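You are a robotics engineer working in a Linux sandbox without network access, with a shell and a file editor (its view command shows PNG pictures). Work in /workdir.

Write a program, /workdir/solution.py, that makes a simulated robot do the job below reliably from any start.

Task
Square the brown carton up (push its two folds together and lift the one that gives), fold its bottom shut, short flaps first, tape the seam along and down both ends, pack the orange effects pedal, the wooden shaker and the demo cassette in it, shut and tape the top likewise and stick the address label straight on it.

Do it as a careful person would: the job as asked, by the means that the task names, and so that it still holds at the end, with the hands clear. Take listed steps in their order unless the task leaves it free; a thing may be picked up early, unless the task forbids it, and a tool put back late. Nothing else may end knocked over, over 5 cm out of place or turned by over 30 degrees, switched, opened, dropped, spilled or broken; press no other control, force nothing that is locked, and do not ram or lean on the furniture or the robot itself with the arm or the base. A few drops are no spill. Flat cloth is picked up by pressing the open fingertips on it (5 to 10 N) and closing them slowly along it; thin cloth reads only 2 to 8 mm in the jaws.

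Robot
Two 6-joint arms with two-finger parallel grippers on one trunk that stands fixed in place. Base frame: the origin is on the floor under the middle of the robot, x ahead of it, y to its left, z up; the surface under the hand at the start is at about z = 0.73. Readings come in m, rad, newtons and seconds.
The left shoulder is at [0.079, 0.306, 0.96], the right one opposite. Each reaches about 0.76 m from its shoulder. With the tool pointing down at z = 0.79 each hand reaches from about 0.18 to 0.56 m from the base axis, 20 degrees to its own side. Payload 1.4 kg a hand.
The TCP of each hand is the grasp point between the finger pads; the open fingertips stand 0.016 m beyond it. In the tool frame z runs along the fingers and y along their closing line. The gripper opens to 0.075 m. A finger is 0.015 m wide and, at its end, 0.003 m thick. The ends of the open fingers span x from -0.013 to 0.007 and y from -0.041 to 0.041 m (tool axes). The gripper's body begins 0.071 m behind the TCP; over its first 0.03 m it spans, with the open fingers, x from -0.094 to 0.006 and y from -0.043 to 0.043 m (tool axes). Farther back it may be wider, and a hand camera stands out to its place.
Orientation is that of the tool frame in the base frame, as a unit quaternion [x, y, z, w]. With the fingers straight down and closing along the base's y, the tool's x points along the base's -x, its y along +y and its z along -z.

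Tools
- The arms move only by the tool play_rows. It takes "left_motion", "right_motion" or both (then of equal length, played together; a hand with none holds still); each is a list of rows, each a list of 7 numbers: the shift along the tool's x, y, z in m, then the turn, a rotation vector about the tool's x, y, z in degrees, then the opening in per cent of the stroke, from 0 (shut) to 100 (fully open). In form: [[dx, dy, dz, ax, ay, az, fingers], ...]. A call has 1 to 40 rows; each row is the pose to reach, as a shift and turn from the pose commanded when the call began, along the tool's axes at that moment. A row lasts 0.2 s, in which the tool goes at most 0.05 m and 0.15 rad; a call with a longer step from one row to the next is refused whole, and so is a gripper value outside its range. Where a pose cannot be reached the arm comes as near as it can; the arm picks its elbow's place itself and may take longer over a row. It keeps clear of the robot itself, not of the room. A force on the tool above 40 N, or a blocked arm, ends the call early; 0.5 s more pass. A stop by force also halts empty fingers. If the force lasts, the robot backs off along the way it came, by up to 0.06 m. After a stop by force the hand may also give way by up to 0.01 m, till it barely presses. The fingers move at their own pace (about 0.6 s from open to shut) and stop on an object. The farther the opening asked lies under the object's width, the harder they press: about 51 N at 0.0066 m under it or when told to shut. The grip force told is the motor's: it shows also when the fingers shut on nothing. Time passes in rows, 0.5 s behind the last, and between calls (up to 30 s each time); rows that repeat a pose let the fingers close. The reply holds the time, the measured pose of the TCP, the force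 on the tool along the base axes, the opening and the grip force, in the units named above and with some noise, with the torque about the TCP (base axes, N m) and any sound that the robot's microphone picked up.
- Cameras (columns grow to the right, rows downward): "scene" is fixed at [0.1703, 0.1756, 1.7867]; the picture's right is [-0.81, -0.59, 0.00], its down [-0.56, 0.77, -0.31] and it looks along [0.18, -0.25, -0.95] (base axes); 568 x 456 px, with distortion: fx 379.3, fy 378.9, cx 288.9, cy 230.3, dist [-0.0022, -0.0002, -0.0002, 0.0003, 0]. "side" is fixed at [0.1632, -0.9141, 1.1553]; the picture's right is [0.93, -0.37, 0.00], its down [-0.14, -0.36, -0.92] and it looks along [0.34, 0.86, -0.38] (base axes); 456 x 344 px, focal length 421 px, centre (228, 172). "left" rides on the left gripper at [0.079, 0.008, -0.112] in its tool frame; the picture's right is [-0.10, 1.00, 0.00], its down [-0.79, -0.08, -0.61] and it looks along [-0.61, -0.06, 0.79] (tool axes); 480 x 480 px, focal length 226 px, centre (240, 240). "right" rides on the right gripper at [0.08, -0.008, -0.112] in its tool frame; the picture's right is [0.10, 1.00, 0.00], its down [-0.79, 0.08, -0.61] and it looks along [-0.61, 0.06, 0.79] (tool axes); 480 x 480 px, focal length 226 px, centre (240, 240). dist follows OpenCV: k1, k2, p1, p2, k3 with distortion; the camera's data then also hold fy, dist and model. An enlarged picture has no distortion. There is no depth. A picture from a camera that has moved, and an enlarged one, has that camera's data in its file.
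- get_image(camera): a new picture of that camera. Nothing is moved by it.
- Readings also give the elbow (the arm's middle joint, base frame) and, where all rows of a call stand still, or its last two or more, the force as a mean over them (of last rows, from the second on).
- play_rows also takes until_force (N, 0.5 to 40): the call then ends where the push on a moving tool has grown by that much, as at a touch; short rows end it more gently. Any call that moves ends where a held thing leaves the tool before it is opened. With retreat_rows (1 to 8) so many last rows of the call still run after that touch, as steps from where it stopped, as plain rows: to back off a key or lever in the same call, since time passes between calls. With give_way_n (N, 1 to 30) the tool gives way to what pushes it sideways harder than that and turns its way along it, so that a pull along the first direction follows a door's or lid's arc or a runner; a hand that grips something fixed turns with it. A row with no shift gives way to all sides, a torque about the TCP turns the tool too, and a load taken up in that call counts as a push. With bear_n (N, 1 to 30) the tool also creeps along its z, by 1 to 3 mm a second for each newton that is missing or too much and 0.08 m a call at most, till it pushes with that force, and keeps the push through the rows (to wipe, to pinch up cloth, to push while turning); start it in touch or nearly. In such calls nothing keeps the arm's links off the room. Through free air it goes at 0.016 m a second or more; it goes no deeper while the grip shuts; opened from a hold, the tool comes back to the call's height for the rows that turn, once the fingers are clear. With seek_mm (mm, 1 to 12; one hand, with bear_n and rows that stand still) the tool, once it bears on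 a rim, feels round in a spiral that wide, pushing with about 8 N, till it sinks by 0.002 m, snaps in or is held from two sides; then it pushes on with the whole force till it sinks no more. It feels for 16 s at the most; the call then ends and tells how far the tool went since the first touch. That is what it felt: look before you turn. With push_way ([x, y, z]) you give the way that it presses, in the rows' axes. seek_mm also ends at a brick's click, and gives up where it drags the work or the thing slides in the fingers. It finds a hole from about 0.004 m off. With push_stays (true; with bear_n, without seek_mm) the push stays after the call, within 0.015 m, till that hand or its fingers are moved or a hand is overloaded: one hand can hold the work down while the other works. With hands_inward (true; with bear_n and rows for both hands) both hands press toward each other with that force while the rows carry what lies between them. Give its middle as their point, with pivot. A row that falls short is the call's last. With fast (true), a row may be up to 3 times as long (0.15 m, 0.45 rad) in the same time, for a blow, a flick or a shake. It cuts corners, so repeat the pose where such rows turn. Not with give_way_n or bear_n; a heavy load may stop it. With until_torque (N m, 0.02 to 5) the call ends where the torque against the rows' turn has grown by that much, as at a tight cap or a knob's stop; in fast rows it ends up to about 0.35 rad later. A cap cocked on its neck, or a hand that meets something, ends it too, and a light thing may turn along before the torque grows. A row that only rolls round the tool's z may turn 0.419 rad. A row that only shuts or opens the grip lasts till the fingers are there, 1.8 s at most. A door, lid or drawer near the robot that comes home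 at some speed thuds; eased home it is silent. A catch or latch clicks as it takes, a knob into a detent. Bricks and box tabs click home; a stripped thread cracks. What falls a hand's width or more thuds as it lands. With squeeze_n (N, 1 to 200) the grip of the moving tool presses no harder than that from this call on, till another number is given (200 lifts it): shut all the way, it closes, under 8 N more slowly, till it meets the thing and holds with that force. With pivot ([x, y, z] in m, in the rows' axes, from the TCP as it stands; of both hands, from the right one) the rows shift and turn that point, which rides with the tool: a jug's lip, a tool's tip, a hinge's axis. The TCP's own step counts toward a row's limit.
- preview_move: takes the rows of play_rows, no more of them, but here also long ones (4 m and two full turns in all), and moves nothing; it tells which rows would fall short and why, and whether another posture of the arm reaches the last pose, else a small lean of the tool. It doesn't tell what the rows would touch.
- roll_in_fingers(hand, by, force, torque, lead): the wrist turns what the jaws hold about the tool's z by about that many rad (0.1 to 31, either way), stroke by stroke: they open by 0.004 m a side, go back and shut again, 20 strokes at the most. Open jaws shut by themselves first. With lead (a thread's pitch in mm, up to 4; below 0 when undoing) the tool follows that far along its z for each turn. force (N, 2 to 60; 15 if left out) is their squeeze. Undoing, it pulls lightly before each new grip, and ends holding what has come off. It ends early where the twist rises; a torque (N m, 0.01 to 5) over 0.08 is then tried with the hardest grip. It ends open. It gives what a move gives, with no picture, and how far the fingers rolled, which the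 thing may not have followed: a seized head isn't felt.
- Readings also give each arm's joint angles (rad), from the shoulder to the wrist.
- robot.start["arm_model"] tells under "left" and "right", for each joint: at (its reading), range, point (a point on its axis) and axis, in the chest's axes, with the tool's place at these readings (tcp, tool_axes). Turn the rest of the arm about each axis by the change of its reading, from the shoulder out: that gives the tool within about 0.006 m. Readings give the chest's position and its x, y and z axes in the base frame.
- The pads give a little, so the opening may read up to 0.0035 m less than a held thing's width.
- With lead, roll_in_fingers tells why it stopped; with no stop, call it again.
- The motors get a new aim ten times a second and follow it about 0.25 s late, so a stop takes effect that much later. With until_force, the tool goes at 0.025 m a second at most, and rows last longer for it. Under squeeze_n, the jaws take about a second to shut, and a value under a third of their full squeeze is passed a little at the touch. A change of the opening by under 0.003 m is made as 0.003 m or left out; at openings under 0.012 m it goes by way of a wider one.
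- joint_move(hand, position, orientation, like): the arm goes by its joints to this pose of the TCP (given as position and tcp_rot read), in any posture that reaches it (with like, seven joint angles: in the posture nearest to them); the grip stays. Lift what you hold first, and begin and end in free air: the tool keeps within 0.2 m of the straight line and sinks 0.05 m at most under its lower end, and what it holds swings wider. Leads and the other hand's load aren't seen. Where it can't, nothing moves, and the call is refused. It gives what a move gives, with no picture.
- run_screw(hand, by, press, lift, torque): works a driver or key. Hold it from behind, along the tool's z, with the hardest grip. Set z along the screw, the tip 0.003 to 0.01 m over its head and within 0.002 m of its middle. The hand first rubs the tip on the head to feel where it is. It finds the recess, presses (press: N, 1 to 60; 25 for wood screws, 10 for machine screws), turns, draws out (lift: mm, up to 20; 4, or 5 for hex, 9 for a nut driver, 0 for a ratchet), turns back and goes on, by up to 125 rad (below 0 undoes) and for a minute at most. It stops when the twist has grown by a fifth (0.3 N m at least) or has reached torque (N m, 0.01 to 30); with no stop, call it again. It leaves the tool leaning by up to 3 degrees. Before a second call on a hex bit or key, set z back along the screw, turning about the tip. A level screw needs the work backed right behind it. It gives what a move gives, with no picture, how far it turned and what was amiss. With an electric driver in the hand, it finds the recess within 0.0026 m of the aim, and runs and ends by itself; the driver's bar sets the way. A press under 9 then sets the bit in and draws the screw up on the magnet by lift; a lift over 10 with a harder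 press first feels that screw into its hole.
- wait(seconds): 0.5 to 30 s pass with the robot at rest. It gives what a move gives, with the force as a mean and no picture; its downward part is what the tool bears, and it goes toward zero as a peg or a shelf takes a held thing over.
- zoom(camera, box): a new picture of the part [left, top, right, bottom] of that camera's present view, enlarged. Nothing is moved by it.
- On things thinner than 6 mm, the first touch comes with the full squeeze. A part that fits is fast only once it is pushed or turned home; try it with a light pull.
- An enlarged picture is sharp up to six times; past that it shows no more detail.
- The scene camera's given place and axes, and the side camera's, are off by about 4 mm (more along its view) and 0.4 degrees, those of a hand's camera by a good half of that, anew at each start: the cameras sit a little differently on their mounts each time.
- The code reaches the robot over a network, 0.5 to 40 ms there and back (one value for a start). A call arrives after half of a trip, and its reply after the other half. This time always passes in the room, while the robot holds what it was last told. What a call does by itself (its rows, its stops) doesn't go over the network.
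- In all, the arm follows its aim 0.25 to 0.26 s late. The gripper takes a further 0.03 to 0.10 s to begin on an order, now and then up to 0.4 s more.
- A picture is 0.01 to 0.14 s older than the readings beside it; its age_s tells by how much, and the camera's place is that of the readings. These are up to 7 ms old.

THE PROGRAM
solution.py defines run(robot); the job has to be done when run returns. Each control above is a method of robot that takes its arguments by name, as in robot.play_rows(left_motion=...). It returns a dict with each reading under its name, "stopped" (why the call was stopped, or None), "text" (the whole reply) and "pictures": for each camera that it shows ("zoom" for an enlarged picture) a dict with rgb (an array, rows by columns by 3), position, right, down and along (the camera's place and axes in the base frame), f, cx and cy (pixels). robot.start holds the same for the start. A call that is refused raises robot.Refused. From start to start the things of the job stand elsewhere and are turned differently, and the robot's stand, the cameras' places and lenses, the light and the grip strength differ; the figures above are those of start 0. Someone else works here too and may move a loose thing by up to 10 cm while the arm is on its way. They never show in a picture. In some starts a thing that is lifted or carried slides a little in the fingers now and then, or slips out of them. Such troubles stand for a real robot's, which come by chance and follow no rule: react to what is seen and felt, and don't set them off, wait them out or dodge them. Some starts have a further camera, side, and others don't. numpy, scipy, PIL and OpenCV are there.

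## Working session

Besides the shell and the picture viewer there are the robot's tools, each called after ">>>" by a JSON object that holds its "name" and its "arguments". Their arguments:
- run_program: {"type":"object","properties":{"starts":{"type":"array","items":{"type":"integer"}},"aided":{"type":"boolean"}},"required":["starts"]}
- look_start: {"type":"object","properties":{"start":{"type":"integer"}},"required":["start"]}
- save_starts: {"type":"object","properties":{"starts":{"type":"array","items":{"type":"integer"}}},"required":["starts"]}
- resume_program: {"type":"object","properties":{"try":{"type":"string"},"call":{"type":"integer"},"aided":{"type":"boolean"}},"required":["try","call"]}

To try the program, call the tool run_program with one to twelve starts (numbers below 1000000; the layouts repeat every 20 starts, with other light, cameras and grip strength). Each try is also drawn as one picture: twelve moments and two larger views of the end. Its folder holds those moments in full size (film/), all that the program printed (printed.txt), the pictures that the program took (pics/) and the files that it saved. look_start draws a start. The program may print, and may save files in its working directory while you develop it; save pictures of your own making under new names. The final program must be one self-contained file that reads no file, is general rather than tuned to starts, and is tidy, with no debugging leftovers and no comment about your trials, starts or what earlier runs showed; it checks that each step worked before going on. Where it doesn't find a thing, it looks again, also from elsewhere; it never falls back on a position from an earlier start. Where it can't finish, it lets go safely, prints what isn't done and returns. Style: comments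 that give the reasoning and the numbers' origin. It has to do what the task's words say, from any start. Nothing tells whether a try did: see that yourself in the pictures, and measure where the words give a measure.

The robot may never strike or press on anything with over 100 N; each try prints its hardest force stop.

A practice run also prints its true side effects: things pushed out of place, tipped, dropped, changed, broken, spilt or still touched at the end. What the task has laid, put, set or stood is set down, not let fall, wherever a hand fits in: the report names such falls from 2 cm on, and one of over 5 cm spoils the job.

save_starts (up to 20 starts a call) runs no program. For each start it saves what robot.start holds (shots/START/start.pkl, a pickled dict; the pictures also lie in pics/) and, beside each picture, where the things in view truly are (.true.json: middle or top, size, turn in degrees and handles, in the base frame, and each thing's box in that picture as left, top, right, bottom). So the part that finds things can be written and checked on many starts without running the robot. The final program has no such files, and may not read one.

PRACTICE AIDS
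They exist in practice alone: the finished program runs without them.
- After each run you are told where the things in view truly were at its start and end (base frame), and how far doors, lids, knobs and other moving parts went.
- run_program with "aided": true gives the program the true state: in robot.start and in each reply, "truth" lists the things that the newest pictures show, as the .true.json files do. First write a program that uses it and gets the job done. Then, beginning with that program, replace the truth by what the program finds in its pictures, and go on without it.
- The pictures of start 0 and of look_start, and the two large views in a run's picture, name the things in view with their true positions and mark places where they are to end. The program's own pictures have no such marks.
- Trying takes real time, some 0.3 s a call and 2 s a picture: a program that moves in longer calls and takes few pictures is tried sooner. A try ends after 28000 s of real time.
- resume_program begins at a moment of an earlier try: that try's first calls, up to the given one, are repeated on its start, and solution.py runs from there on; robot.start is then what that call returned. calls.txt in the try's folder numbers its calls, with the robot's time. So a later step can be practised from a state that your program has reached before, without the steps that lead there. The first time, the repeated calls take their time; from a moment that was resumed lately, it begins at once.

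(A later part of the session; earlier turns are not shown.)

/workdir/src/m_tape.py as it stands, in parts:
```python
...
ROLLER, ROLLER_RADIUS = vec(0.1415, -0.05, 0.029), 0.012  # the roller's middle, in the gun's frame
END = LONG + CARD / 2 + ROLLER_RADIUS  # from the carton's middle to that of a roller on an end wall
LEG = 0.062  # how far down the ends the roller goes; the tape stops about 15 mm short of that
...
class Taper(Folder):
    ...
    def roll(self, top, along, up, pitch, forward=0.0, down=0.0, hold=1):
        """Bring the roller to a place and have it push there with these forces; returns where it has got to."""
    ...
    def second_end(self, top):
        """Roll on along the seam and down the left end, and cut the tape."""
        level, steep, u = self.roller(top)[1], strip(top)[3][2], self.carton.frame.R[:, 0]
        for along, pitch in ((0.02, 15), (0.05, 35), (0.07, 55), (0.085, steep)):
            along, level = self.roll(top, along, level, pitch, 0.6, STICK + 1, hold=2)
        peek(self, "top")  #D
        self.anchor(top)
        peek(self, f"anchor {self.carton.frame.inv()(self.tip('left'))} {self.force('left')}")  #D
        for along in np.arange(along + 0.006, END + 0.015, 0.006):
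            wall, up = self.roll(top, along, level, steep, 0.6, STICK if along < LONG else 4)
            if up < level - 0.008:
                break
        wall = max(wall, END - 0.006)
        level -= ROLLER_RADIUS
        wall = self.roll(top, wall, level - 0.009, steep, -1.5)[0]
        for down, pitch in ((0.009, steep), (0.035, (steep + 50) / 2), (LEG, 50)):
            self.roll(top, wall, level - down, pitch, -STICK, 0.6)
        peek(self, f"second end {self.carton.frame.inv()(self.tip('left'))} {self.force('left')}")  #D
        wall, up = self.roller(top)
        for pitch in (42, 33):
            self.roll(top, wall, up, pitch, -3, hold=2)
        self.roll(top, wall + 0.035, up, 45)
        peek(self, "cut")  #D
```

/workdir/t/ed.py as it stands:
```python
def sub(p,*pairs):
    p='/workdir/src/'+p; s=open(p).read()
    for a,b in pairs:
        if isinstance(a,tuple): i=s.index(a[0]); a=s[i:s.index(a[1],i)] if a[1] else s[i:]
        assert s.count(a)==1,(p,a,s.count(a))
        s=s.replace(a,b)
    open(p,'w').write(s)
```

View /workdir/v/a.png

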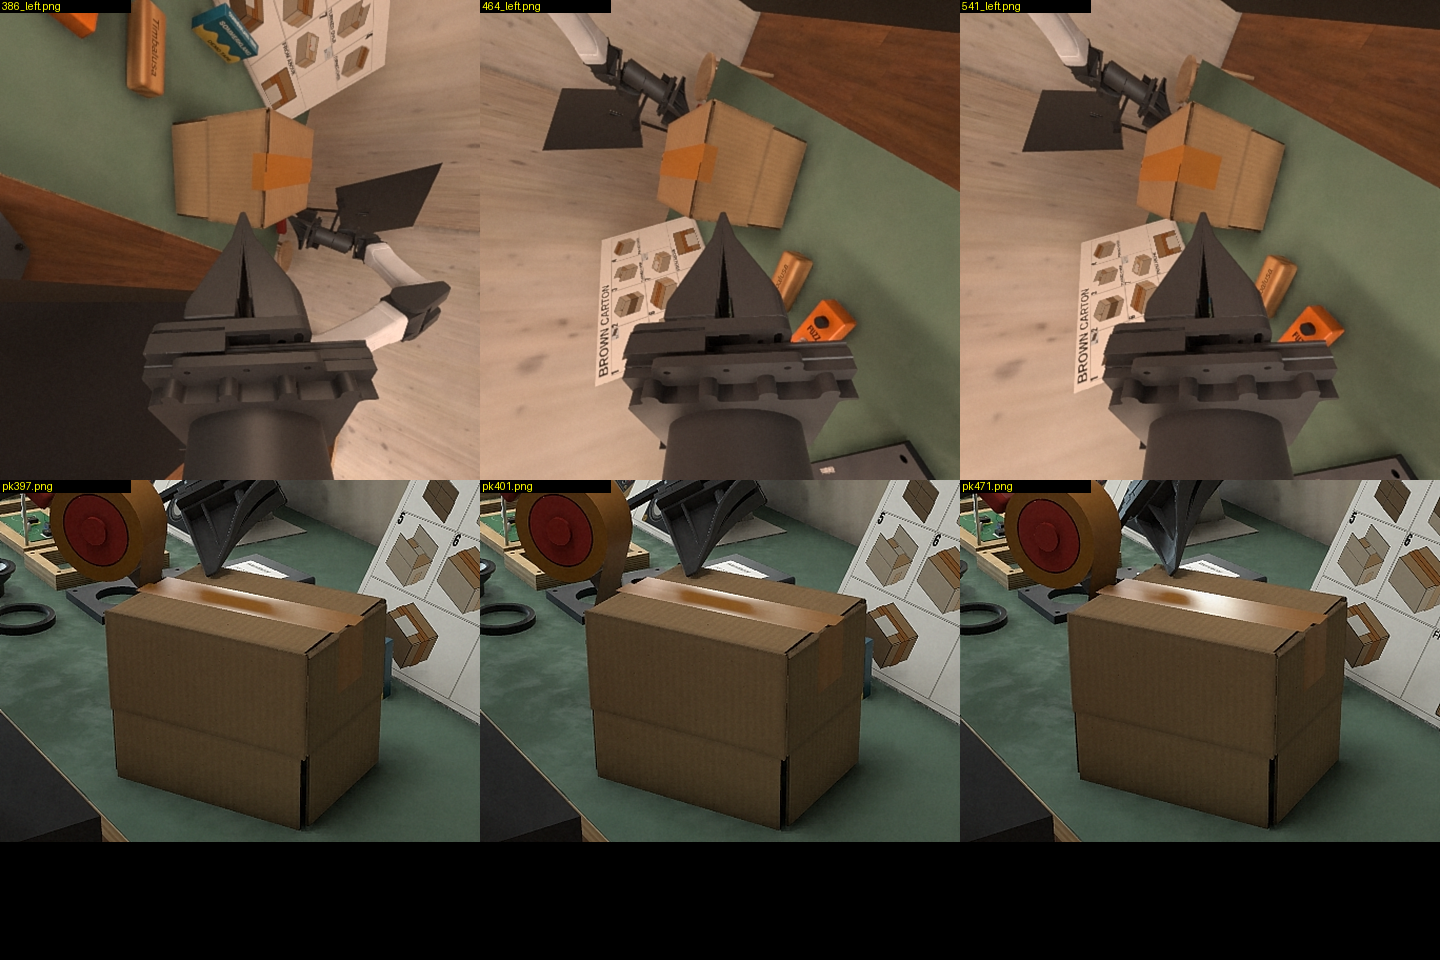

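```bash
cd /workdir; for r in 100_start12 100_start2 100_start9 105_start9; do echo == $r; grep -E "^tape|MARK|peek anchor" runs/$r/log.txt | sed -E 's/^tape \[\[([^,]*, [^,]*, [^],]*)[^]]*\], \[([^,]*, [^,]*, [^],]*).*/tape \1 | \2/' | cut -c1-70 | sed -n '/close1/,/pedal/p' | tr '\n' ';'; echo; done; ls runs/ | tail -30 | tr '\n' ' '; ls runs/104_start43/pics | grep -E "left.png" | tr '\n' ' '
```

```text
== 100_start12
MARK close1 call 277 t=477 real 261 MB 250;[317 t=556] peek anchor [-0.0788  0.0433  0.1783] [ 0.6 -0.4 14.2] th=;tape -1.7, -0.3, -0.5 | 9.9, -1.4, -0.8;tape 0.0, 1.4, 9.0 | 0.1, -0.2, -1.1;tape -0.2, -0.1, -0.2 | -0.2, 0.2, 0.3;[396 t=718] peek anchor [-0.0781  0.0505  0.1783] [ 2.9  1.2 14.3] th=;tape -2.1, 0.0, -0.4 | 9.9, -2.4, -0.7;tape 0.0, 1.4, 8.6 | 0.2, -0.0, -1.1;tape 0.2, 0.3, -0.2 | -0.1, -0.3, 0.3;[485 t=890] peek anchor [-0.0778  0.0417  0.1782] [ 0.7 -0.2 14.3] th=;tape 9.5, 9.2, 9.2 | -1.5, -1.4, -1.5;tape 9.3, 9.2, 9.3 | -1.1, -1.0, -1.0;tape 0.5, 0.4, 0.5 | 0.3, 0.4, 0.3;MARK seal1 call 521 t=951 real 776 MB 250;tape 0.2, -0.1, -0.3 | -0.2, 0.2, 1.2;MARK turn call 557 t=1048 real 131 MB 250;MARK pedal call 603 t=1130 real 97 MB 250;
== 100_start2
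MARK close1 call 281 t=505 real 271 MB 249;[320 t=584] peek anchor [-0.0629  0.0406  0.1793] [ 1.  -1.  13.9] th=;tape 0.1, 8.9, 8.5 | 0.0, -1.3, -1.5;tape -0.0, -0.1, -0.0 | 0.2, 0.2, 0.1;tape 3.0, 2.6, 2.8 | -0.5, -0.2, -0.3;[395 t=724] peek anchor [-0.0627  0.0412  0.1796] [ 2.3 -0.4 14.3] th=;tape 8.0, 8.3, 8.3 | -1.2, -1.4, -1.4;tape 7.3, 7.5, 7.4 | -0.9, -0.9, -0.9;tape 2.8, 2.5, 2.7 | -0.3, -0.2, -0.3;MARK seal1 call 432 t=784 real 434 MB 249;tape -0.0, -0.0, -0.2 | 0.1, 0.4, 2.3;MARK turn call 446 t=830 real 80 MB 249;MARK pedal call 481 t=890 real 80 MB 249;
== 100_start9
MARK close1 call 242 t=426 real 299 MB 202;[298 t=537] peek anchor [-0.0784  0.0417  0.1784] [ 0.7 -0.6 13.4] th=;tape 8.5, 8.1, 8.5 | -1.7, -1.3, -1.5;tape -0.0, 0.0, -0.0 | 0.1, 0.0, 0.0;tape 0.0, 0.2, 1.2 | -0.1, -0.0, -0.3;tape 8.4, 8.5, 7.7 | -1.6, -1.4, -1.4;tape 0.0, 0.0, -0.0 | 0.1, 0.0, 0.0;tape 0.1, 0.1, 2.6 | -0.2, 0.0, -0.3;tape 8.2, 8.0, 7.9 | -1.4, -1.3, -1.5;tape -0.0, 0.0, 0.0 | 0.1, 0.0, 0.1;tape 0.2, -0.1, 1.9 | -0.1, -0.1, -0.7;tape 8.3, 8.1, 8.1 | -1.5, -1.4, -1.6;tape 0.1, 0.0, 0.0 | 0.1, 0.1, 0.1;tape -0.0, 0.3, 2.2 | -0.0, -0.0, -1.0;
== 105_start9
MARK close1 call 237 t=405 real 178 MB 204;[290 t=507] peek anchor [-0.0913  0.0537  0.1158] [ 2.1 -0.8  0.1] th=;
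100_start1 100_start11 100_start12 100_start13 100_start2 100_start4 100_start6 100_start7 100_start9 101_start11 101_start13 101_start16 101_start6 102_start11 103_start16 104_start43 104_start45 104_start48 104_start50 105_start11 105_start14 105_start16 105_start17 105_start18 105_start19 105_start2 105_start33 105_start43 105_start9 106_start18 000_left.png 012_left.png 015_left.png 019_left.png 023_left.png 026_left.png 030_left.png 362_left.png 386_left.png 411_left.png 436_left.png 
```

```bash
cd /workdir; grep -n -i -E "sound|heard|snap|tear|rip" runs/105_start43/calls.txt | head; sed -n 388,402p runs/105_start43/calls.txt | cut -c1-260
```

```text
388 680.7 s zoom
389 681.7 s play_rows
390 682.6 s play_rows
391 683.5 s play_rows
392 684.5 s play_rows
393 686.2 s play_rows
394 687.7 s play_rows
395 689.4 s play_rows
396 691.1 s play_rows
397 691.2 s zoom
398 693.4 s play_rows
399 695.3 s play_rows
400 698.4 s play_rows
401 698.4 s zoom
402 701.0 s play_rows
```

```bash
cd /workdir/t; cat > p22.py <<'EOF'
from ed import sub
sub('m_tape.py',
("""        wall = max(wall, END - 0.006)
        level -= ROLLER_RADIUS
        wall = self.roll(top, wall, level - 0.009, steep, -1.5)[0]
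        for down, pitch in ((0.009, steep), (0.035, (steep + 50) / 2), (LEG, 50)):
""",
"""        # Pressed to the wall less than a centimetre under the edge, the roller would climb back over that.
        level, first = level - ROLLER_RADIUS, 0.013
        wall, up = self.roll(top, max(wall, END - 0.006), level - first, steep, -1.5)
        for down, pitch in ((first + max(up - level + first, 0), steep), (0.038, (steep + 50) / 2), (LEG, 50)):
"""))
EOF
PYTHONPATH=. python3 p22.py; timeout 560 python3 dry.py 9 16 17 3 12 7 2>&1 | cut -c1-900
```

```text
9:0 ok 66s 166MB |square spread0.09,0.0,-12 |stand @(400,-220,-62) |seal1 pe gun:r3.97->(420,-580,30) |turn @(388,-224,-62) |cassette ssette:r2.24->(280,-400,-75) |close2 drag->(440,-200,-58) |tidy pe gun:r3.0->(425,-571,9)
16:0 ok 98s 184MB |square pe gun:r2.26->(240,-600,-90) ssette:r4.13->(540,-180,-75) drag->(330,-271,-58) spread0.06,0.0,-12 |stand @(380,-240,-66) |seal1 pe gun:r3.94->(260,-600,45) |turn [arr 0.17] drag->(400,-260,-62) @(400,-260,-62) |shaker uncover0.28/-0.87/1.0 drag->(400,-280,-60) shaker:l0.99->(300,-20,60) |close2 drag->(400,-260,-62) |tidy pe gun:r2.99->(368,-578,11)
17:0 ok 69s 180MB |square spread0.06,0.04,0 |stand @(400,-220,-62) |seal1 pe gun:r3.98->(420,-520,45) |turn @(388,-224,-62) |shaker shaker:l3.67->(280,140,75) |cassette ssette:r2.37->(320,-440,-75) |close2 drag->(440,-200,-54) |tidy pe gun:r3.0->(422,-527,9)
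3:0 ok 69s 177MB |square pe gun:r4.24->(540,-560,30) spread0.06,0.0,0 |stand @(400,-220,-62) |turn drag->(440,-220,-58) @(440,-220,-58) |shaker shaker:r2.94->(420,20,-45) |tidy pe gun:r2.85->(468,-513,13)
   !! out of reach ['right'] -0.05
   !! out of reach ['right'] -0.04
12:0 ok 80s 179MB |square pe gun:r3.15->(300,-460,-75)  pedal:r1.09->(440,-620,90) ssette:r2.69->(620,-180,45) spread0.09,-0.04,0 |stand @(400,-160,-62) |close1 drag->(460,-120,-54) |turn drag->(400,-160,-62) @(400,-160,-62) |shaker shaker:l2.73->(400,100,30) |cassette ssette:r2.56->(420,-380,30) |tidy pe gun:r2.42->(296,-332,-44)
   !! out of reach ['left'] -0.05
7:0 ok 70s 190MB |square pe gun:r2.4->(560,-620,0) spread0.09,0.0,0 |stand @(400,-220,-62) |seal1 pe gun:r3.55->(500,-540,45) |turn drag->(440,-220,-58) @(440,-220,-58) |cassette uncover3.53/2.55/1.0 drag->(380,-250,-60) |close2 drag->(440,-200,-54) |tidy pe gun:r2.86->(423,-554,-5)
```

```bash
cd /workdir; cat src/k_open.py
```

```text
from j_handle import *

OVERFOLD = 137  # the corners give up to 135 degrees, and from there spring back to about 85
# Ways to pinch the upper flap of the lying carton: the camera's side, the tool's lean along the flap, its place on it.
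LIFTS = np.array(grid((-1, 1), (-35, -18, 0, 18, 35), (-0.03, 0.0)))
LIFT_BITE = 0.024
SLIDE_PRESS = 9.0  # N on a carton that is slid; the joints' friction may take 3 of them


def lifting(edge, frame, style, lean, back=0.0):
    """The tool, leaning forward in a frame, with a flap's edge between its pads; `edge` is the pose of that one's middle."""
    camera, sway, along = style
    axes = frame.R @ turn(vec(1, 0, 0), lean) @ turn(vec(0, 1, 0), sway) @ aim(-UP, xyz(camera, 0, 0))
    return tipped(edge.p + edge.R[..., 0] * along[..., None], axes) * Pose((LIFT_BITE - back) * UP)


def pusher(frame, at, style, out=0.0, up=0.0):
    """The left hand at its fold. A style is the lean outward (1 is 45 degrees), the lean forward, and the camera's side."""
    return frame * by_tip(xyz(-0.108 - out, at, up), xyz(style[0], style[1], -1), xyz(0, style[2], 0))


def lifter(frame, at, style, angle, out=0.0, up=0.0):
    """The right hand at its fold, with the carton opened by this angle."""
    slope = style[0] + (0.7 - style[0]) * min(angle / 60, 1)
    return frame * by_tip(xyz(0.105 + out + 0.15 * cos(angle), at, up + 0.15 * sin(angle)), xyz(-slope, style[1], -1), xyz(0, style[2], 0))


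class Opener(Handler):
    """Squares the carton up and stands it on end."""

    def square(self):
        """Open the flat carton to a tube; a harder squeeze is tried if it stays flat."""
        for squeeze in (16, 16, 20, 20, 24, 24):
            self.track("flat", "lying")
            if self.carton.stance != "flat":
                return
            if self.headroom(self.carton.frame) < 0.005:
                with contextlib.suppress(Cramped):  # a flap that only brushes something bends out of its way
                    self.lay_out()
            self.spread(squeeze)
        raise Failed("the carton does not open")

    def tube(self, shears, which):
        """As balls: some of the lying carton's panels, at these angles between its walls."""
        lying = copy.copy(self.carton)
        lying.stance = "lying"
        return np.vstack([panel.balls(0.012) for shear in shears for panel in lying.panels(shear)[which]])

    def headroom(self, frames):
        """The gap between the walls of the flat carton, as they rise, and what hangs over the bench."""
        balls = placed(self.tube((20, 35, 60, 90), slice(None)), frames)
        return np.minimum(clearance(balls, self.trunk) + 0.005, clearance(balls, self.fixed()) + 0.025)  # those are drawn larger

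    def lay_out(self):
        """Slide the flat carton into the open, to where the hands have room to square it."""
        carton = self.carton
        x, y = grid(np.arange(-0.08, 0.135, 0.01), np.arange(-0.16, 0.165, 0.01))
        frames = carton.frame.moved(xyz(x, y, 0))
        flat = placed(carton.blocks[0].balls(0.012), frames)
        room = np.minimum(self.headroom(frames), clearance(flat, self.fixed()) + 0.012)
        liking = np.minimum(room / 0.01, 1) + np.minimum(room / 0.05, 0.6) - 5 * np.hypot(x, y)
        liking += 15 * np.minimum(self.ground.depth(carton.middle(frames)) - 0.12, 0)
        # A first choice by a few styles of each hand; only the best of those places are planned in full.
        rough = [np.max([self.judge([(hand, at_fold(frames, 0.004, (0.7, forward, -1), 0), 0.006, [])])[0] for forward in (-0.1, 0.4, 0.9)], 0)
                 for hand, at_fold in zip(HANDS, (pusher, lifter))]
        which, step = grid(np.argsort(-liking - np.minimum(rough, 0.8).sum(0))[:60], np.arange(4))
        slide, ahead, twist = vec((0, 0, 0), (0.06, 0, 0), (0.09, 0.04, 0), (0.09, 0.04, 12))[step].T
        home = frames[which]
        _, stations, fancy, swept = self.plan_spread(home, home * Pose(xyz(slide, ahead, 0), turn(UP, twist)), 0.004 + 0 * slide)
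        k = self.arrange(stations, fancy + liking[which], np.concatenate([swept, flat[which]], 1))
        if np.hypot(x, y)[which[k]] > 0.005:
            self.slide(home[k:k + 1], vec(0))

    def slide(self, goals, liking):
        """Press on the top of the flat or shut carton with the open right hand, and slide it to one of these frames.

        It can't be turned so: the hand is never so level that both fingers bear.
        """
        carton, box = self.carton, self.carton.blocks[0]
        goal, azimuth, lean = grid(np.arange(len(goals.p)), np.arange(0, 360, 30), np.arange(-30, 31, 15))
        tools = tipped(box.frame(0, 0, box.half[2]), aim(heading(azimuth) * sin(lean)[:, None] - np.outer(cos(lean), UP), heading(azimuth)))
        start, end = carton.frame * tools, goals[goal] * tools
        steps = [Pose.stack([carton.frame.toward(frame, share) for frame in goals]) for share in (0, 0.25, 0.5, 0.75, 1)]
        swept = np.concatenate([placed(box.balls(0.012), step) for step in steps[2::2]], 1)
        k = self.arrange([("right", pose.moved(rise * UP), 0.06, []) for pose in (start, end) for rise in (0, 0.04)],
                         liking[goal] - np.abs(np.abs(lean) - 15) / 100, swept, goal)
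        log("drag", place_of(carton.frame), place_of(goals[goal[k]]), azimuth[k], lean[k])  #D
        self.make_way("right", Pose.stack([start[k], end[k]]))
        self.reach("right", start[k].moved(0.04 * UP), 0.06)
        sink = 0.0
        for _ in range(4):
            self.move({"right": [start[k]] * (not sink) + [self.pressing("right", start[k].moved(-sink * UP), -SLIDE_PRESS * UP)]}, speed=0.05, hold=2)
            if self.force("right")[2] > SLIDE_PRESS - 2:
                break
            sink = max(start[k].p[2] - self.pose("right").p[2], sink) + 0.002
        # The pads hold with more than their load, the bench with 0.3 of it.
        way = end[k].p - start[k].p
        push = 0.3 * SLIDE_PRESS * way / max(np.linalg.norm(way), 0.02) - SLIDE_PRESS * UP
        self.move({"right": [self.pressing("right", (step[goal[k]] * tools[k]).moved(-sink * UP), push) for step in steps]},
                  speed=0.05, hold=2)
        for _ in range(2):
            miss = (end[k].p - self.pose("right").p) * (1, 1, 0)
            if np.linalg.norm(miss) > 0.004:
                self.move({"right": self.cmd["right"].moved(np.clip(miss, -0.015, 0.015))}, speed=0.05, hold=2)
        peek(self, f"slid {sink:.4f} {np.round(1000 * (self.pose('right').p - end[k].p))} {self.force('right')}")  #D
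        self.lift_off("right")
        carton.frame = goals[goal[k]]
        self.track()

    def lift_off(self, hand, aside=0.0):
        now = self.pose(hand)
        self.move({hand: [now, now.moved(0.04 * (UP + aside))]}, speed=0.07)

    def plan_spread(self, home, away, at):
        """For plans that open the carton at `home`, swing it over at `away` and push at these places along its folds:
        each hand's styles, the stations, the liking, and the balls that the tube goes through."""
        def stations(hand, k, style):
            if hand == "left":
                poses = [pusher(home[k], at[k], style, 0.005, up) for up in (0.003, 0.04)] + [pusher(away[k], at[k], style, 0, 0.01)]
            else:
                poses = [lifter(home[k], at[k], style, 0, 0.015, 0.004)] + [lifter(away[k], at[k], style, a) for a in (90, OVERFOLD)]
            return [(hand, pose, 0.006, []) for pose in poses]

        styles = np.array(grid((1.0, 0.7, 0.4), (-0.5, -0.1, 0.3, 0.6, 0.9, 1.3), (-1, 1)))
        fancy = -(1 - styles[0]) - 0.3 * np.abs(styles[1] - 0.45) - 0.15 * (styles[2] > 0)
        flat_enough = {"left": 0, "right": -9 * (styles[0] < 0.7)}  # the right fingers have to get under their fold
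        chosen = {h: self.styles_for(lambda k, i: stations(h, k, styles[:, i]), len(at), fancy + flat_enough[h]) for h in HANDS}
        mouth = away * Pose((0.01, -RIM - FLAP, 2 * SHORT))
        liftable = np.max([self.rate([("right", lifting(mouth, away, style, 45, back), 0.04, []) for back in (0, 0.04)], self.fixed())
                           for style in LIFTS.T], 0)
        liking = (fancy[chosen["left"]] + fancy[chosen["right"]] - 5 * np.abs(at - 0.004) - 1.5 * np.linalg.norm(away.p - home.p, axis=1)
                  + 1.5 * np.minimum(liftable, 0.6) + 15 * np.minimum(self.ground.depth(away.p) - 0.09, 0))
        tube = np.vstack([self.tube((100, OVERFOLD), slice(0, None, 4)), self.tube([80], slice(1, None, 4))])
        return ({h: styles[:, chosen[h]] for h in HANDS}, [station for h in HANDS for station in stations(h, slice(None), styles[:, chosen[h]])],
                liking, placed(tube, away))

    def spread(self, squeeze):
        """Push the two folds together, lift the right one and swing it over, unless the carton stays flat."""
        carton = self.carton
        # A plan: where along the folds (on the walls: a fingertip would wedge in the slots between the flaps), and how far
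        # the tube is slid and turned before it is swung over, so that its left wall has room and its mouth can be reached.
        at, slide, ahead, twist = grid((-0.022, 0.004, 0.03), (0.0, 0.03, 0.06, 0.09), (-0.04, 0.0, 0.04, 0.08), (-12, 0, 12, 24))
        home, away, u = carton.frame, carton.frame * Pose(xyz(slide, ahead, 0), turn(UP, twist)), carton.frame.R[:, 0]
        styles, stations, liking, swept = self.plan_spread(Pose.stack([home] * len(at)), away, at)
        k = self.arrange(stations, liking - np.abs(twist) / 80, swept)
        log("spread", at[k], styles["left"][:, k], styles["right"][:, k], slide[k], ahead[k], twist[k])  #D
        away = away[k]

        def left(frame, *offsets):
            return pusher(frame, at[k], styles["left"][:, k], *offsets)

        def right(frame, *offsets):
            return lifter(frame, at[k], styles["right"][:, k], *offsets)

        def touch_down(hand, pose, outward):
            """Land beside a fold, and close to it: a leaning fingertip that is slid along the bench digs in."""
            for _ in range(3):
                self.settle(hand, pose.moved(0.014 * UP))
                height = self.land(hand, pose)
                if height < 0.004:
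                    break
                pose = pose.moved(0.006 * outward)
            log("landed", hand, round(height, 4), np.round(home.inv()(self.tip(hand)), 3))  #D
            return height

        # The right fingers stand 6 mm apart: the lower is a skid, the upper seats in the groove between the layers.
        self.reach("left", left(home, 0.003, 0.04), 0.0)
        self.reach("right", right(home, 0, 0.01, 0.04), 0.006)
        if not self.confirm("right", carton):
            return
        low = 0.003 + touch_down("left", left(home, 0.003, 0.003), -u)
        skid = 0.004 + touch_down("right", right(home, 0, 0.01, 0.004), u)

        def push(force, angle, pose, down=0.0, frame=home, rise=0.0):
            way = frame.R @ (cos(0.42 * angle), 0, sin(0.42 * angle))  # from the one fingertip to the other
            hold_down = 0.0 if rise else 0.5 + 0.2 * force
            self.move({"left": self.pressing("left", left(frame, 0, low + rise), frame.R @ (force, 0, -hold_down)),
                       "right": self.pressing("right", pose.moved(rise * UP), -force * way - down * UP)},
                      speed=0.04, spin=15, hold=2)
            log(now(self), "push", force, angle, np.round(home.inv()(self.tip("left")), 3), np.round(home.inv()(self.tip("right")), 3))  #D
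            return (self.tip("right") - self.tip("left")) @ frame.R

        push(4, 0, right(home, 0, 0.003, skid), 0.5)
        flat = push(10, 0, right(home, 0, 0.003, skid), 1)
        push(squeeze - 3, 0, right(home, 0, 0.003, skid + 0.008), -0.5)
        for angle, share in ((8, 1), (15, 1), (25, 0.8), (40, 0.6)):
            apart = push(share * squeeze, angle, right(home, angle, 0, skid - 0.003))
        peek(self, "40") #D
        # The right fold has risen by 0.1 m on a circle about its wall's foot. It is 12 mm outside of that if the carton
        # has only been tilted; else the carton is caught, or a finger has slid over its fold.
        radius = np.linalg.norm((apart - flat)[::2] + (2 * SHORT, 0))
        log("radius", radius)  #D
        if not -0.012 < radius - 2 * SHORT < 0.005 or self.tip("left")[2] > BENCH + 0.015 or self.tip("right")[2] < BENCH + 0.08:
            push(5, 20, right(home, 20, 0, skid))
            push(0, 0, right(home, 0, 0.003, skid + 0.005))
            self.glide({"left": left(home, 0.03, 0.05), "right": right(home, 0, 0.03, 0.05)})
            return
        for angle, force in ((60, 6), (80, 4.5), (92, 4)):
            push(force, angle, right(home, angle, 0, skid - 0.003))
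        if slide[k] or ahead[k] or twist[k]:
            for frame in (home, away):
                push(4, 92, right(frame, 92), 0, frame, 0.006)
        push(2.5, 102, right(away, 102), 5, away)
        peek(self, "104") #D

        def swing(angle, down, sideways=0.0):
            self.move({"right": self.pressing("right", right(away, angle, 0.002, 0.003), away.R @ (-sideways, 0, -down))}, speed=0.04, hold=2)
            log(now(self), "push", down, angle, np.round(away.inv()(self.tip("right")), 3), np.round(self.force("right") @ home.R, 1))  #D

        # Past the upright and pressed down at its top edge, the tube stays put without the left hand.
        swing(106, 7, 1.5)
        carton.frame = away
        carton.reshape(stance="lying", shear=OVERFOLD)
        self.glide({"left": [left(away, 0.017, 0.02), left(away, 0.06, 0.1)]})
        self.park("left", self.obstacles(carton), carton.solid()[0].corners())
        for angle, down in ((115, 7), (127, 5), (OVERFOLD, 5)):
            swing(angle, down, 0.3)
        peek(self, "over") #D
        for angle, down in ((120, 1), (105, 0), (88, 0)):
            swing(angle, down)
        self.move({"right": self.cmd["right"].moved(away.R @ (0.05, 0, 0.05))}, speed=0.05)
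        carton.reshape(shear=85)

    def stand_up(self, goals, liking):
        """Pinch the upper flap of the lying carton and lift, so that it swings up; set it down at one of `goals`."""
        carton = self.carton
        length, height = carton.depth() + RIM + FLAP, 2 * SHORT * sin(carton.shear) + CARD
        # The carton swings about the far edge of its lower wall, which slides on the bench from `start` to `end`.
        start = carton.frame * Pose((0, carton.depth(), 0))
        edge = Pose((2 * SHORT * cos(carton.shear), -length, height - CARD / 2))  # of the upper flap, from there
        shell = np.vstack([block.balls(0.015) for block in carton.blocks]) - (0, carton.depth(), 0, 0)
        # A plan: the goal, the pinch, and how far short of upright the carton is let go (from 31 short it rocks onto its end).
        goal, style, short = grid(np.arange(len(goals.p)), np.arange(LIFTS.shape[1]), (0, 7, 14))
        end, style = (goals * Pose((-SHORT * cos(carton.shear), -height / 2, 0)))[goal], LIFTS[:, style]

        def sliding(share):
            return flat_pose(*(start.p + share * (end.p - start.p))[:, :2].T,
                             place_of(start)[2] + share * wrap(bearing(end.R[..., 0]) - place_of(start)[2]))

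        def tilted(tilt, share):
            return sliding(share) * Pose(R=turn(vec(1, 0, 0), -tilt))

        def pinch(tilt, share, lean, rise=0.0, back=0.0):
            return lifting(tilted(tilt, share) * edge, sliding(share), style, lean, back).moved(rise * UP)

        # From half way up the far edge would stick, so it is lifted off the bench. The hanging carton bends its flap by 7 degrees.
        stages = [(10, 0.08, 45), (20, 0.2, 45), (32, 0.35, 45), (45, 0.54, 45, 0.003),
                  (54, 0.7, 30, 0.012), (67, 0.88, 16, 0.012), (83 - short, 1, short, 0.012)]
        poses = [pinch(0, 0, 45, back=0.04), pinch(0, 0, 45)] + [pinch(*stage) for stage in stages]
        poses += [pinch(83 - short, 1, short, -0.002), pinch(90, 1, short), pinch(90, 1, short, back=0.04)]
        one_each = np.unique(goal, return_index=True)[1]
        swept = np.concatenate([placed(shell, tilted(*stage[:2])[one_each]) for stage in stages[1::2] + [(90, 1)]], 1)
        k = self.arrange([("right", pose, 0.04, []) for pose in poses[:2] + poses[4:9:2] + poses[-1:]],
                         liking[goal] - (style[1] / 50) ** 2 - 5 * np.abs(style[2]) - short / 70, swept, goal)
        log("stand", place_of(goals[goal[k]]), style[:, k], short[k])  #D
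        poses = [pose[k] for pose in poses]
        # Coming at a slant, the upper finger takes the flap's face while the lower one passes under its edge.
        raised = LIFT_BITE / 2 * start.R @ (0, cos(45), sin(45))
        self.reach("right", poses[0].moved(raised), LIFT_BITE + 0.016)
        self.settle("right", poses[1].moved(raised))
        self.move({"right": [0.0]}, hold=6, squeeze_n=10)
        self.move({"right": poses[2:6]}, speed=0.08, spin=25)
        self.move({"right": poses[6:-2]}, speed=0.08, spin=25, squeeze_n=200, hold=1)
        self.move({"right": [0.03] * 3 + poses[-2:]}, speed=0.06)
        carton.frame = goals[goal[k]]
        carton.reshape(stance="standing")
        self.track("lying")
```

```bash
cd /workdir; sed -n '/MARK survey/,$p' runs/105_start17/log.txt | grep -v "^  File\|^    " | cut -c1-200 | head -90
```

```text
MARK survey call 66 t=95 real 85 MB 203
places [  0.38  -0.24 -66.  ] [0.78 0.06]
[67 t=95] track 0.99 [  0.374  -0.143 -90.305] 88 [0. 0. 0. 0.] | true th=-819  [0.375, -0.135, 0.732] -90 0 
arrange 84 0.34 1.07 [1.0, 1.0, 1.0, 0.61, 0.67, 0.62]
spread 0.004 [ 0.4  0.6 -1. ] [ 1.   1.3 -1. ] 0.03 0.0 -12
confirm carton 0.37 [-2.2 -0.2  0.8]
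[73 t=120] track 0.99 [  0.373  -0.143 -90.07 ] 88 [0. 0. 0. 0.] | true th=2  [0.375, -0.135, 0.732] -90 0 
[74 t=120] track 0.99 [  0.373  -0.143 -90.082] 88 [0. 0. 0. 0.] | true th=2  [0.375, -0.135, 0.732] -90 0 
arrange 84 0.31 1.05 [1.0, 1.0, 1.0, 0.61, 0.67, 0.61]
spread 0.004 [ 0.4  0.6 -1. ] [ 1.   1.3 -1. ] 0.03 0.0 -12
landed left -0.0019 [-0.112  0.002  0.001]
landed right -0.0018 [0.266 0.004 0.002]
[84 t=140] push 4 0 [-0.109  0.002  0.003] [0.256 0.004 0.003]
[85 t=142] push 10 0 [-0.107  0.003  0.004] [0.253 0.002 0.003]
[86 t=144] push 13 0 [-0.106  0.003  0.004] [ 0.25  -0.     0.011]
[87 t=146]   !! stopped in row 5 (left hand): the arm was blocked (hand on something outside); the commanded pose is now the m
[87 t=146] push 16 8 [-0.11   0.002  0.002] [0.259 0.007 0.02 ]
[88 t=149] push 16 15 [-0.027  0.001  0.056] [ 0.165 -0.043  0.059]
[89 t=151] push 12.8 25 [-0.028  0.002  0.054] [ 0.172 -0.036  0.076]
[90 t=153] push 9.6 40 [-0.045  0.003  0.041] [ 0.168 -0.03   0.099]
[91 t=153] peek 40 th=2  [0.375, -0.157, 0.732] -89 0
radius 0.058775780142978656
[92 t=155] push 5 20 [-0.072  0.005  0.023] [ 0.211 -0.016  0.058]
[93 t=158] push 0 0 [-0.104  0.004  0.003] [ 0.244 -0.004  0.011]
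[95 t=159] track 0.99 [  0.373  -0.165 -88.726] 88 [0. 0. 0. 0.] | true th=2  [0.375, -0.158, 0.732] -89 0 
arrange 41 0.44 1.16 [0.99, 1.0, 1.0, 1.0, 1.0, 1.0]
spread -0.022 [ 0.7  0.3 -1. ] [ 0.7  0.9 -1. ] 0.06 0.04 0
resync right 0.013 0.07
confirm carton 0.56 [-1.9  0.3  0.1]
landed left -0.0029 [-0.108 -0.022  0.   ]
landed right -0.0025 [ 0.267 -0.021  0.002]
[106 t=179] push 4 0 [-0.103 -0.02   0.003] [ 0.26  -0.022  0.004]
[107 t=181] push 10 0 [-0.101 -0.019  0.004] [ 0.258 -0.024  0.003]
[108 t=183] push 17 0 [-0.1   -0.018  0.004] [ 0.254 -0.026  0.01 ]
[109 t=184]   !! ["right hand out of reach, approached as far as the arm can: row 2 (row 2: the arm would meet the robot's body; short by 0.008 m and 0.017 rad)"]
[109 t=184] push 20 8 [-0.1   -0.018  0.005] [ 0.254 -0.026  0.012]
[110 t=185]   !! ["right hand out of reach, approached as far as the arm can: row 1 (row 1: the arm would meet the robot's body; short by 0.005 m and 0.0 rad)"]
[110 t=185] push 20 15 [-0.1   -0.018  0.005] [ 0.254 -0.026  0.012]
[111 t=186]   !! ["right hand out of reach, approached as far as the arm can: row 1 (row 1: the arm would meet the robot's body; short by 0.007 m and 0.0 rad)"]
[111 t=186] push 16.0 25 [-0.1   -0.018  0.005] [ 0.254 -0.026  0.012]
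[112 t=187] push 12.0 40 [-0.101 -0.02   0.004] [ 0.248 -0.016  0.047]
[113 t=187] peek 40 th=19  [0.377, -0.159, 0.732] -87 0
radius 0.1511288987238196
[114 t=190] push 5 20 [-0.102 -0.02   0.003] [ 0.259 -0.019  0.011]
[115 t=193] push 0 0 [-0.102 -0.021  0.005] [ 0.265 -0.016 -0.   ]
[117 t=194] track 0.99 [  0.374  -0.17  -87.79 ] 88 [0. 0. 0. 0.] | true th=2  [0.376, -0.162, 0.732] -88 0 
arrange 41 0.44 1.16 [1.0, 1.0, 1.0, 1.0, 1.0, 1.0]
spread -0.022 [ 0.7  0.3 -1. ] [ 0.7  0.9 -1. ] 0.06 0.04 0
resync right 0.044 0.05
confirm carton 0.54 [ 1.2  1.2 -1.5]
landed left -0.0026 [-0.089 -0.012  0.   ]
landed right -0.003 [ 0.279 -0.023  0.001]
[139 t=222] push 4 0 [-0.097 -0.021  0.004] [ 0.265 -0.023  0.002]
[140 t=224] push 10 0 [-0.099 -0.021  0.004] [ 0.26  -0.025  0.001]
[141 t=226]   !! stopped in row 7 (left hand): the arm was blocked (hand on something outside); the commanded pose is now the m
[141 t=226] push 17 0 [-0.102 -0.022  0.002] [ 0.27  -0.019  0.006]
[142 t=230]   !! ["right hand out of reach, approached as far as the arm can: row 14 (row 14: the arm would meet the robot's body; short by 0.003 m and 0.017 rad)"]
[142 t=230] push 20 8 [-0.1   -0.021  0.005] [ 0.252 -0.028  0.021]
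[143 t=231] push 20 15 [-0.1   -0.021  0.005] [ 0.249 -0.026  0.037]
[144 t=233] push 16.0 25 [-0.101 -0.02   0.004] [ 0.238 -0.026  0.067]
[145 t=234] push 12.0 40 [-0.103 -0.022  0.002] [ 0.206 -0.023  0.11 ]
[146 t=234] peek 40 th=50  [0.376, -0.164, 0.732] -88 0
radius 0.15189227255446483
[147 t=237] push 6 60 [-0.104 -0.022  0.002] [ 0.164 -0.027  0.139]
[148 t=239] push 4.5 80 [-0.101 -0.022  0.002] [ 0.12  -0.034  0.151]
[149 t=240] push 4 92 [-0.101 -0.022  0.002] [ 0.091 -0.033  0.154]
[150 t=242] push 4 92 [-0.099 -0.021  0.01 ] [ 0.091 -0.034  0.16 ]
[151 t=245] push 4 92 [-0.036  0.019  0.018] [0.151 0.008 0.157]
[152 t=246] push 2.5 102 [-0.045  0.016  0.002] [0.135 0.008 0.142]
[153 t=246] peek 104 th=111  [0.415, -0.239, 0.736] -93 2
[154 t=248] push 7 106 [ 0.07  -0.035  0.138] [2.9 1.6 1.5]
[157 t=255] push 7 115 [ 0.045 -0.042  0.127] [0.4 0.3 1.7]
[158 t=257] push 5 127 [ 0.018 -0.038  0.118] [ 1.3 -0.2  0.9]
[159 t=258] push 5 137 [-0.003 -0.035  0.107] [1.8 0.  4.5]
[160 t=258] peek over th=135  [0.409, -0.221, 0.732] -96 0
[161 t=261] push 1 120 [ 0.03  -0.026  0.136] [-1.  -0.7  0.1]
[162 t=263] push 0 105 [ 0.065 -0.024  0.155] [-0.3 -0.4  0. ]
[163 t=265] push 0 88 [ 0.11  -0.023  0.158] [-0.2 -0.7 -0.6]
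[165 t=267] track 0.99 [  0.406  -0.218 -98.413] 86 [0. 0. 0. 0.] | true th=85  [0.408, -0.21, 0.732] -98 0 err [-2. -8. -0.] -0.4
MARK square call 166 t=269 real 192 MB 203
places [  0.38  -0.24 -66.  ] [0.78 0.06]
arrange 41 0.97 0.78 [1.0, 1.0, 1.0, 1.0, 0.97, 1.0]
arrange 41 0.97 -8.22 [1.0, 1.0, 1.0, 1.0, 0.97, 1.0]
arrange 41 0.97 -17.22 [1.0, 1.0, 1.0, 1.0, 0.97, 1.0]
arrange 41 0.97 -26.22 [1.0, 1.0, 1.0, 1.0, 0.97, 1.0]
TROUBLE 11, in <lambda>
a_base.Cramped: there is no room for the hands

[171 t=288] track 0.99 [  0.407  -0.218 -98.501] 86 [0. 0. 0. 0.] | true th=85  [0.408, -0.21, 0.732] -98 0 err [-1. -8. -0.] -0.5
places [  0.38  -0.24 -66.  ] [0.78 0.06]
```

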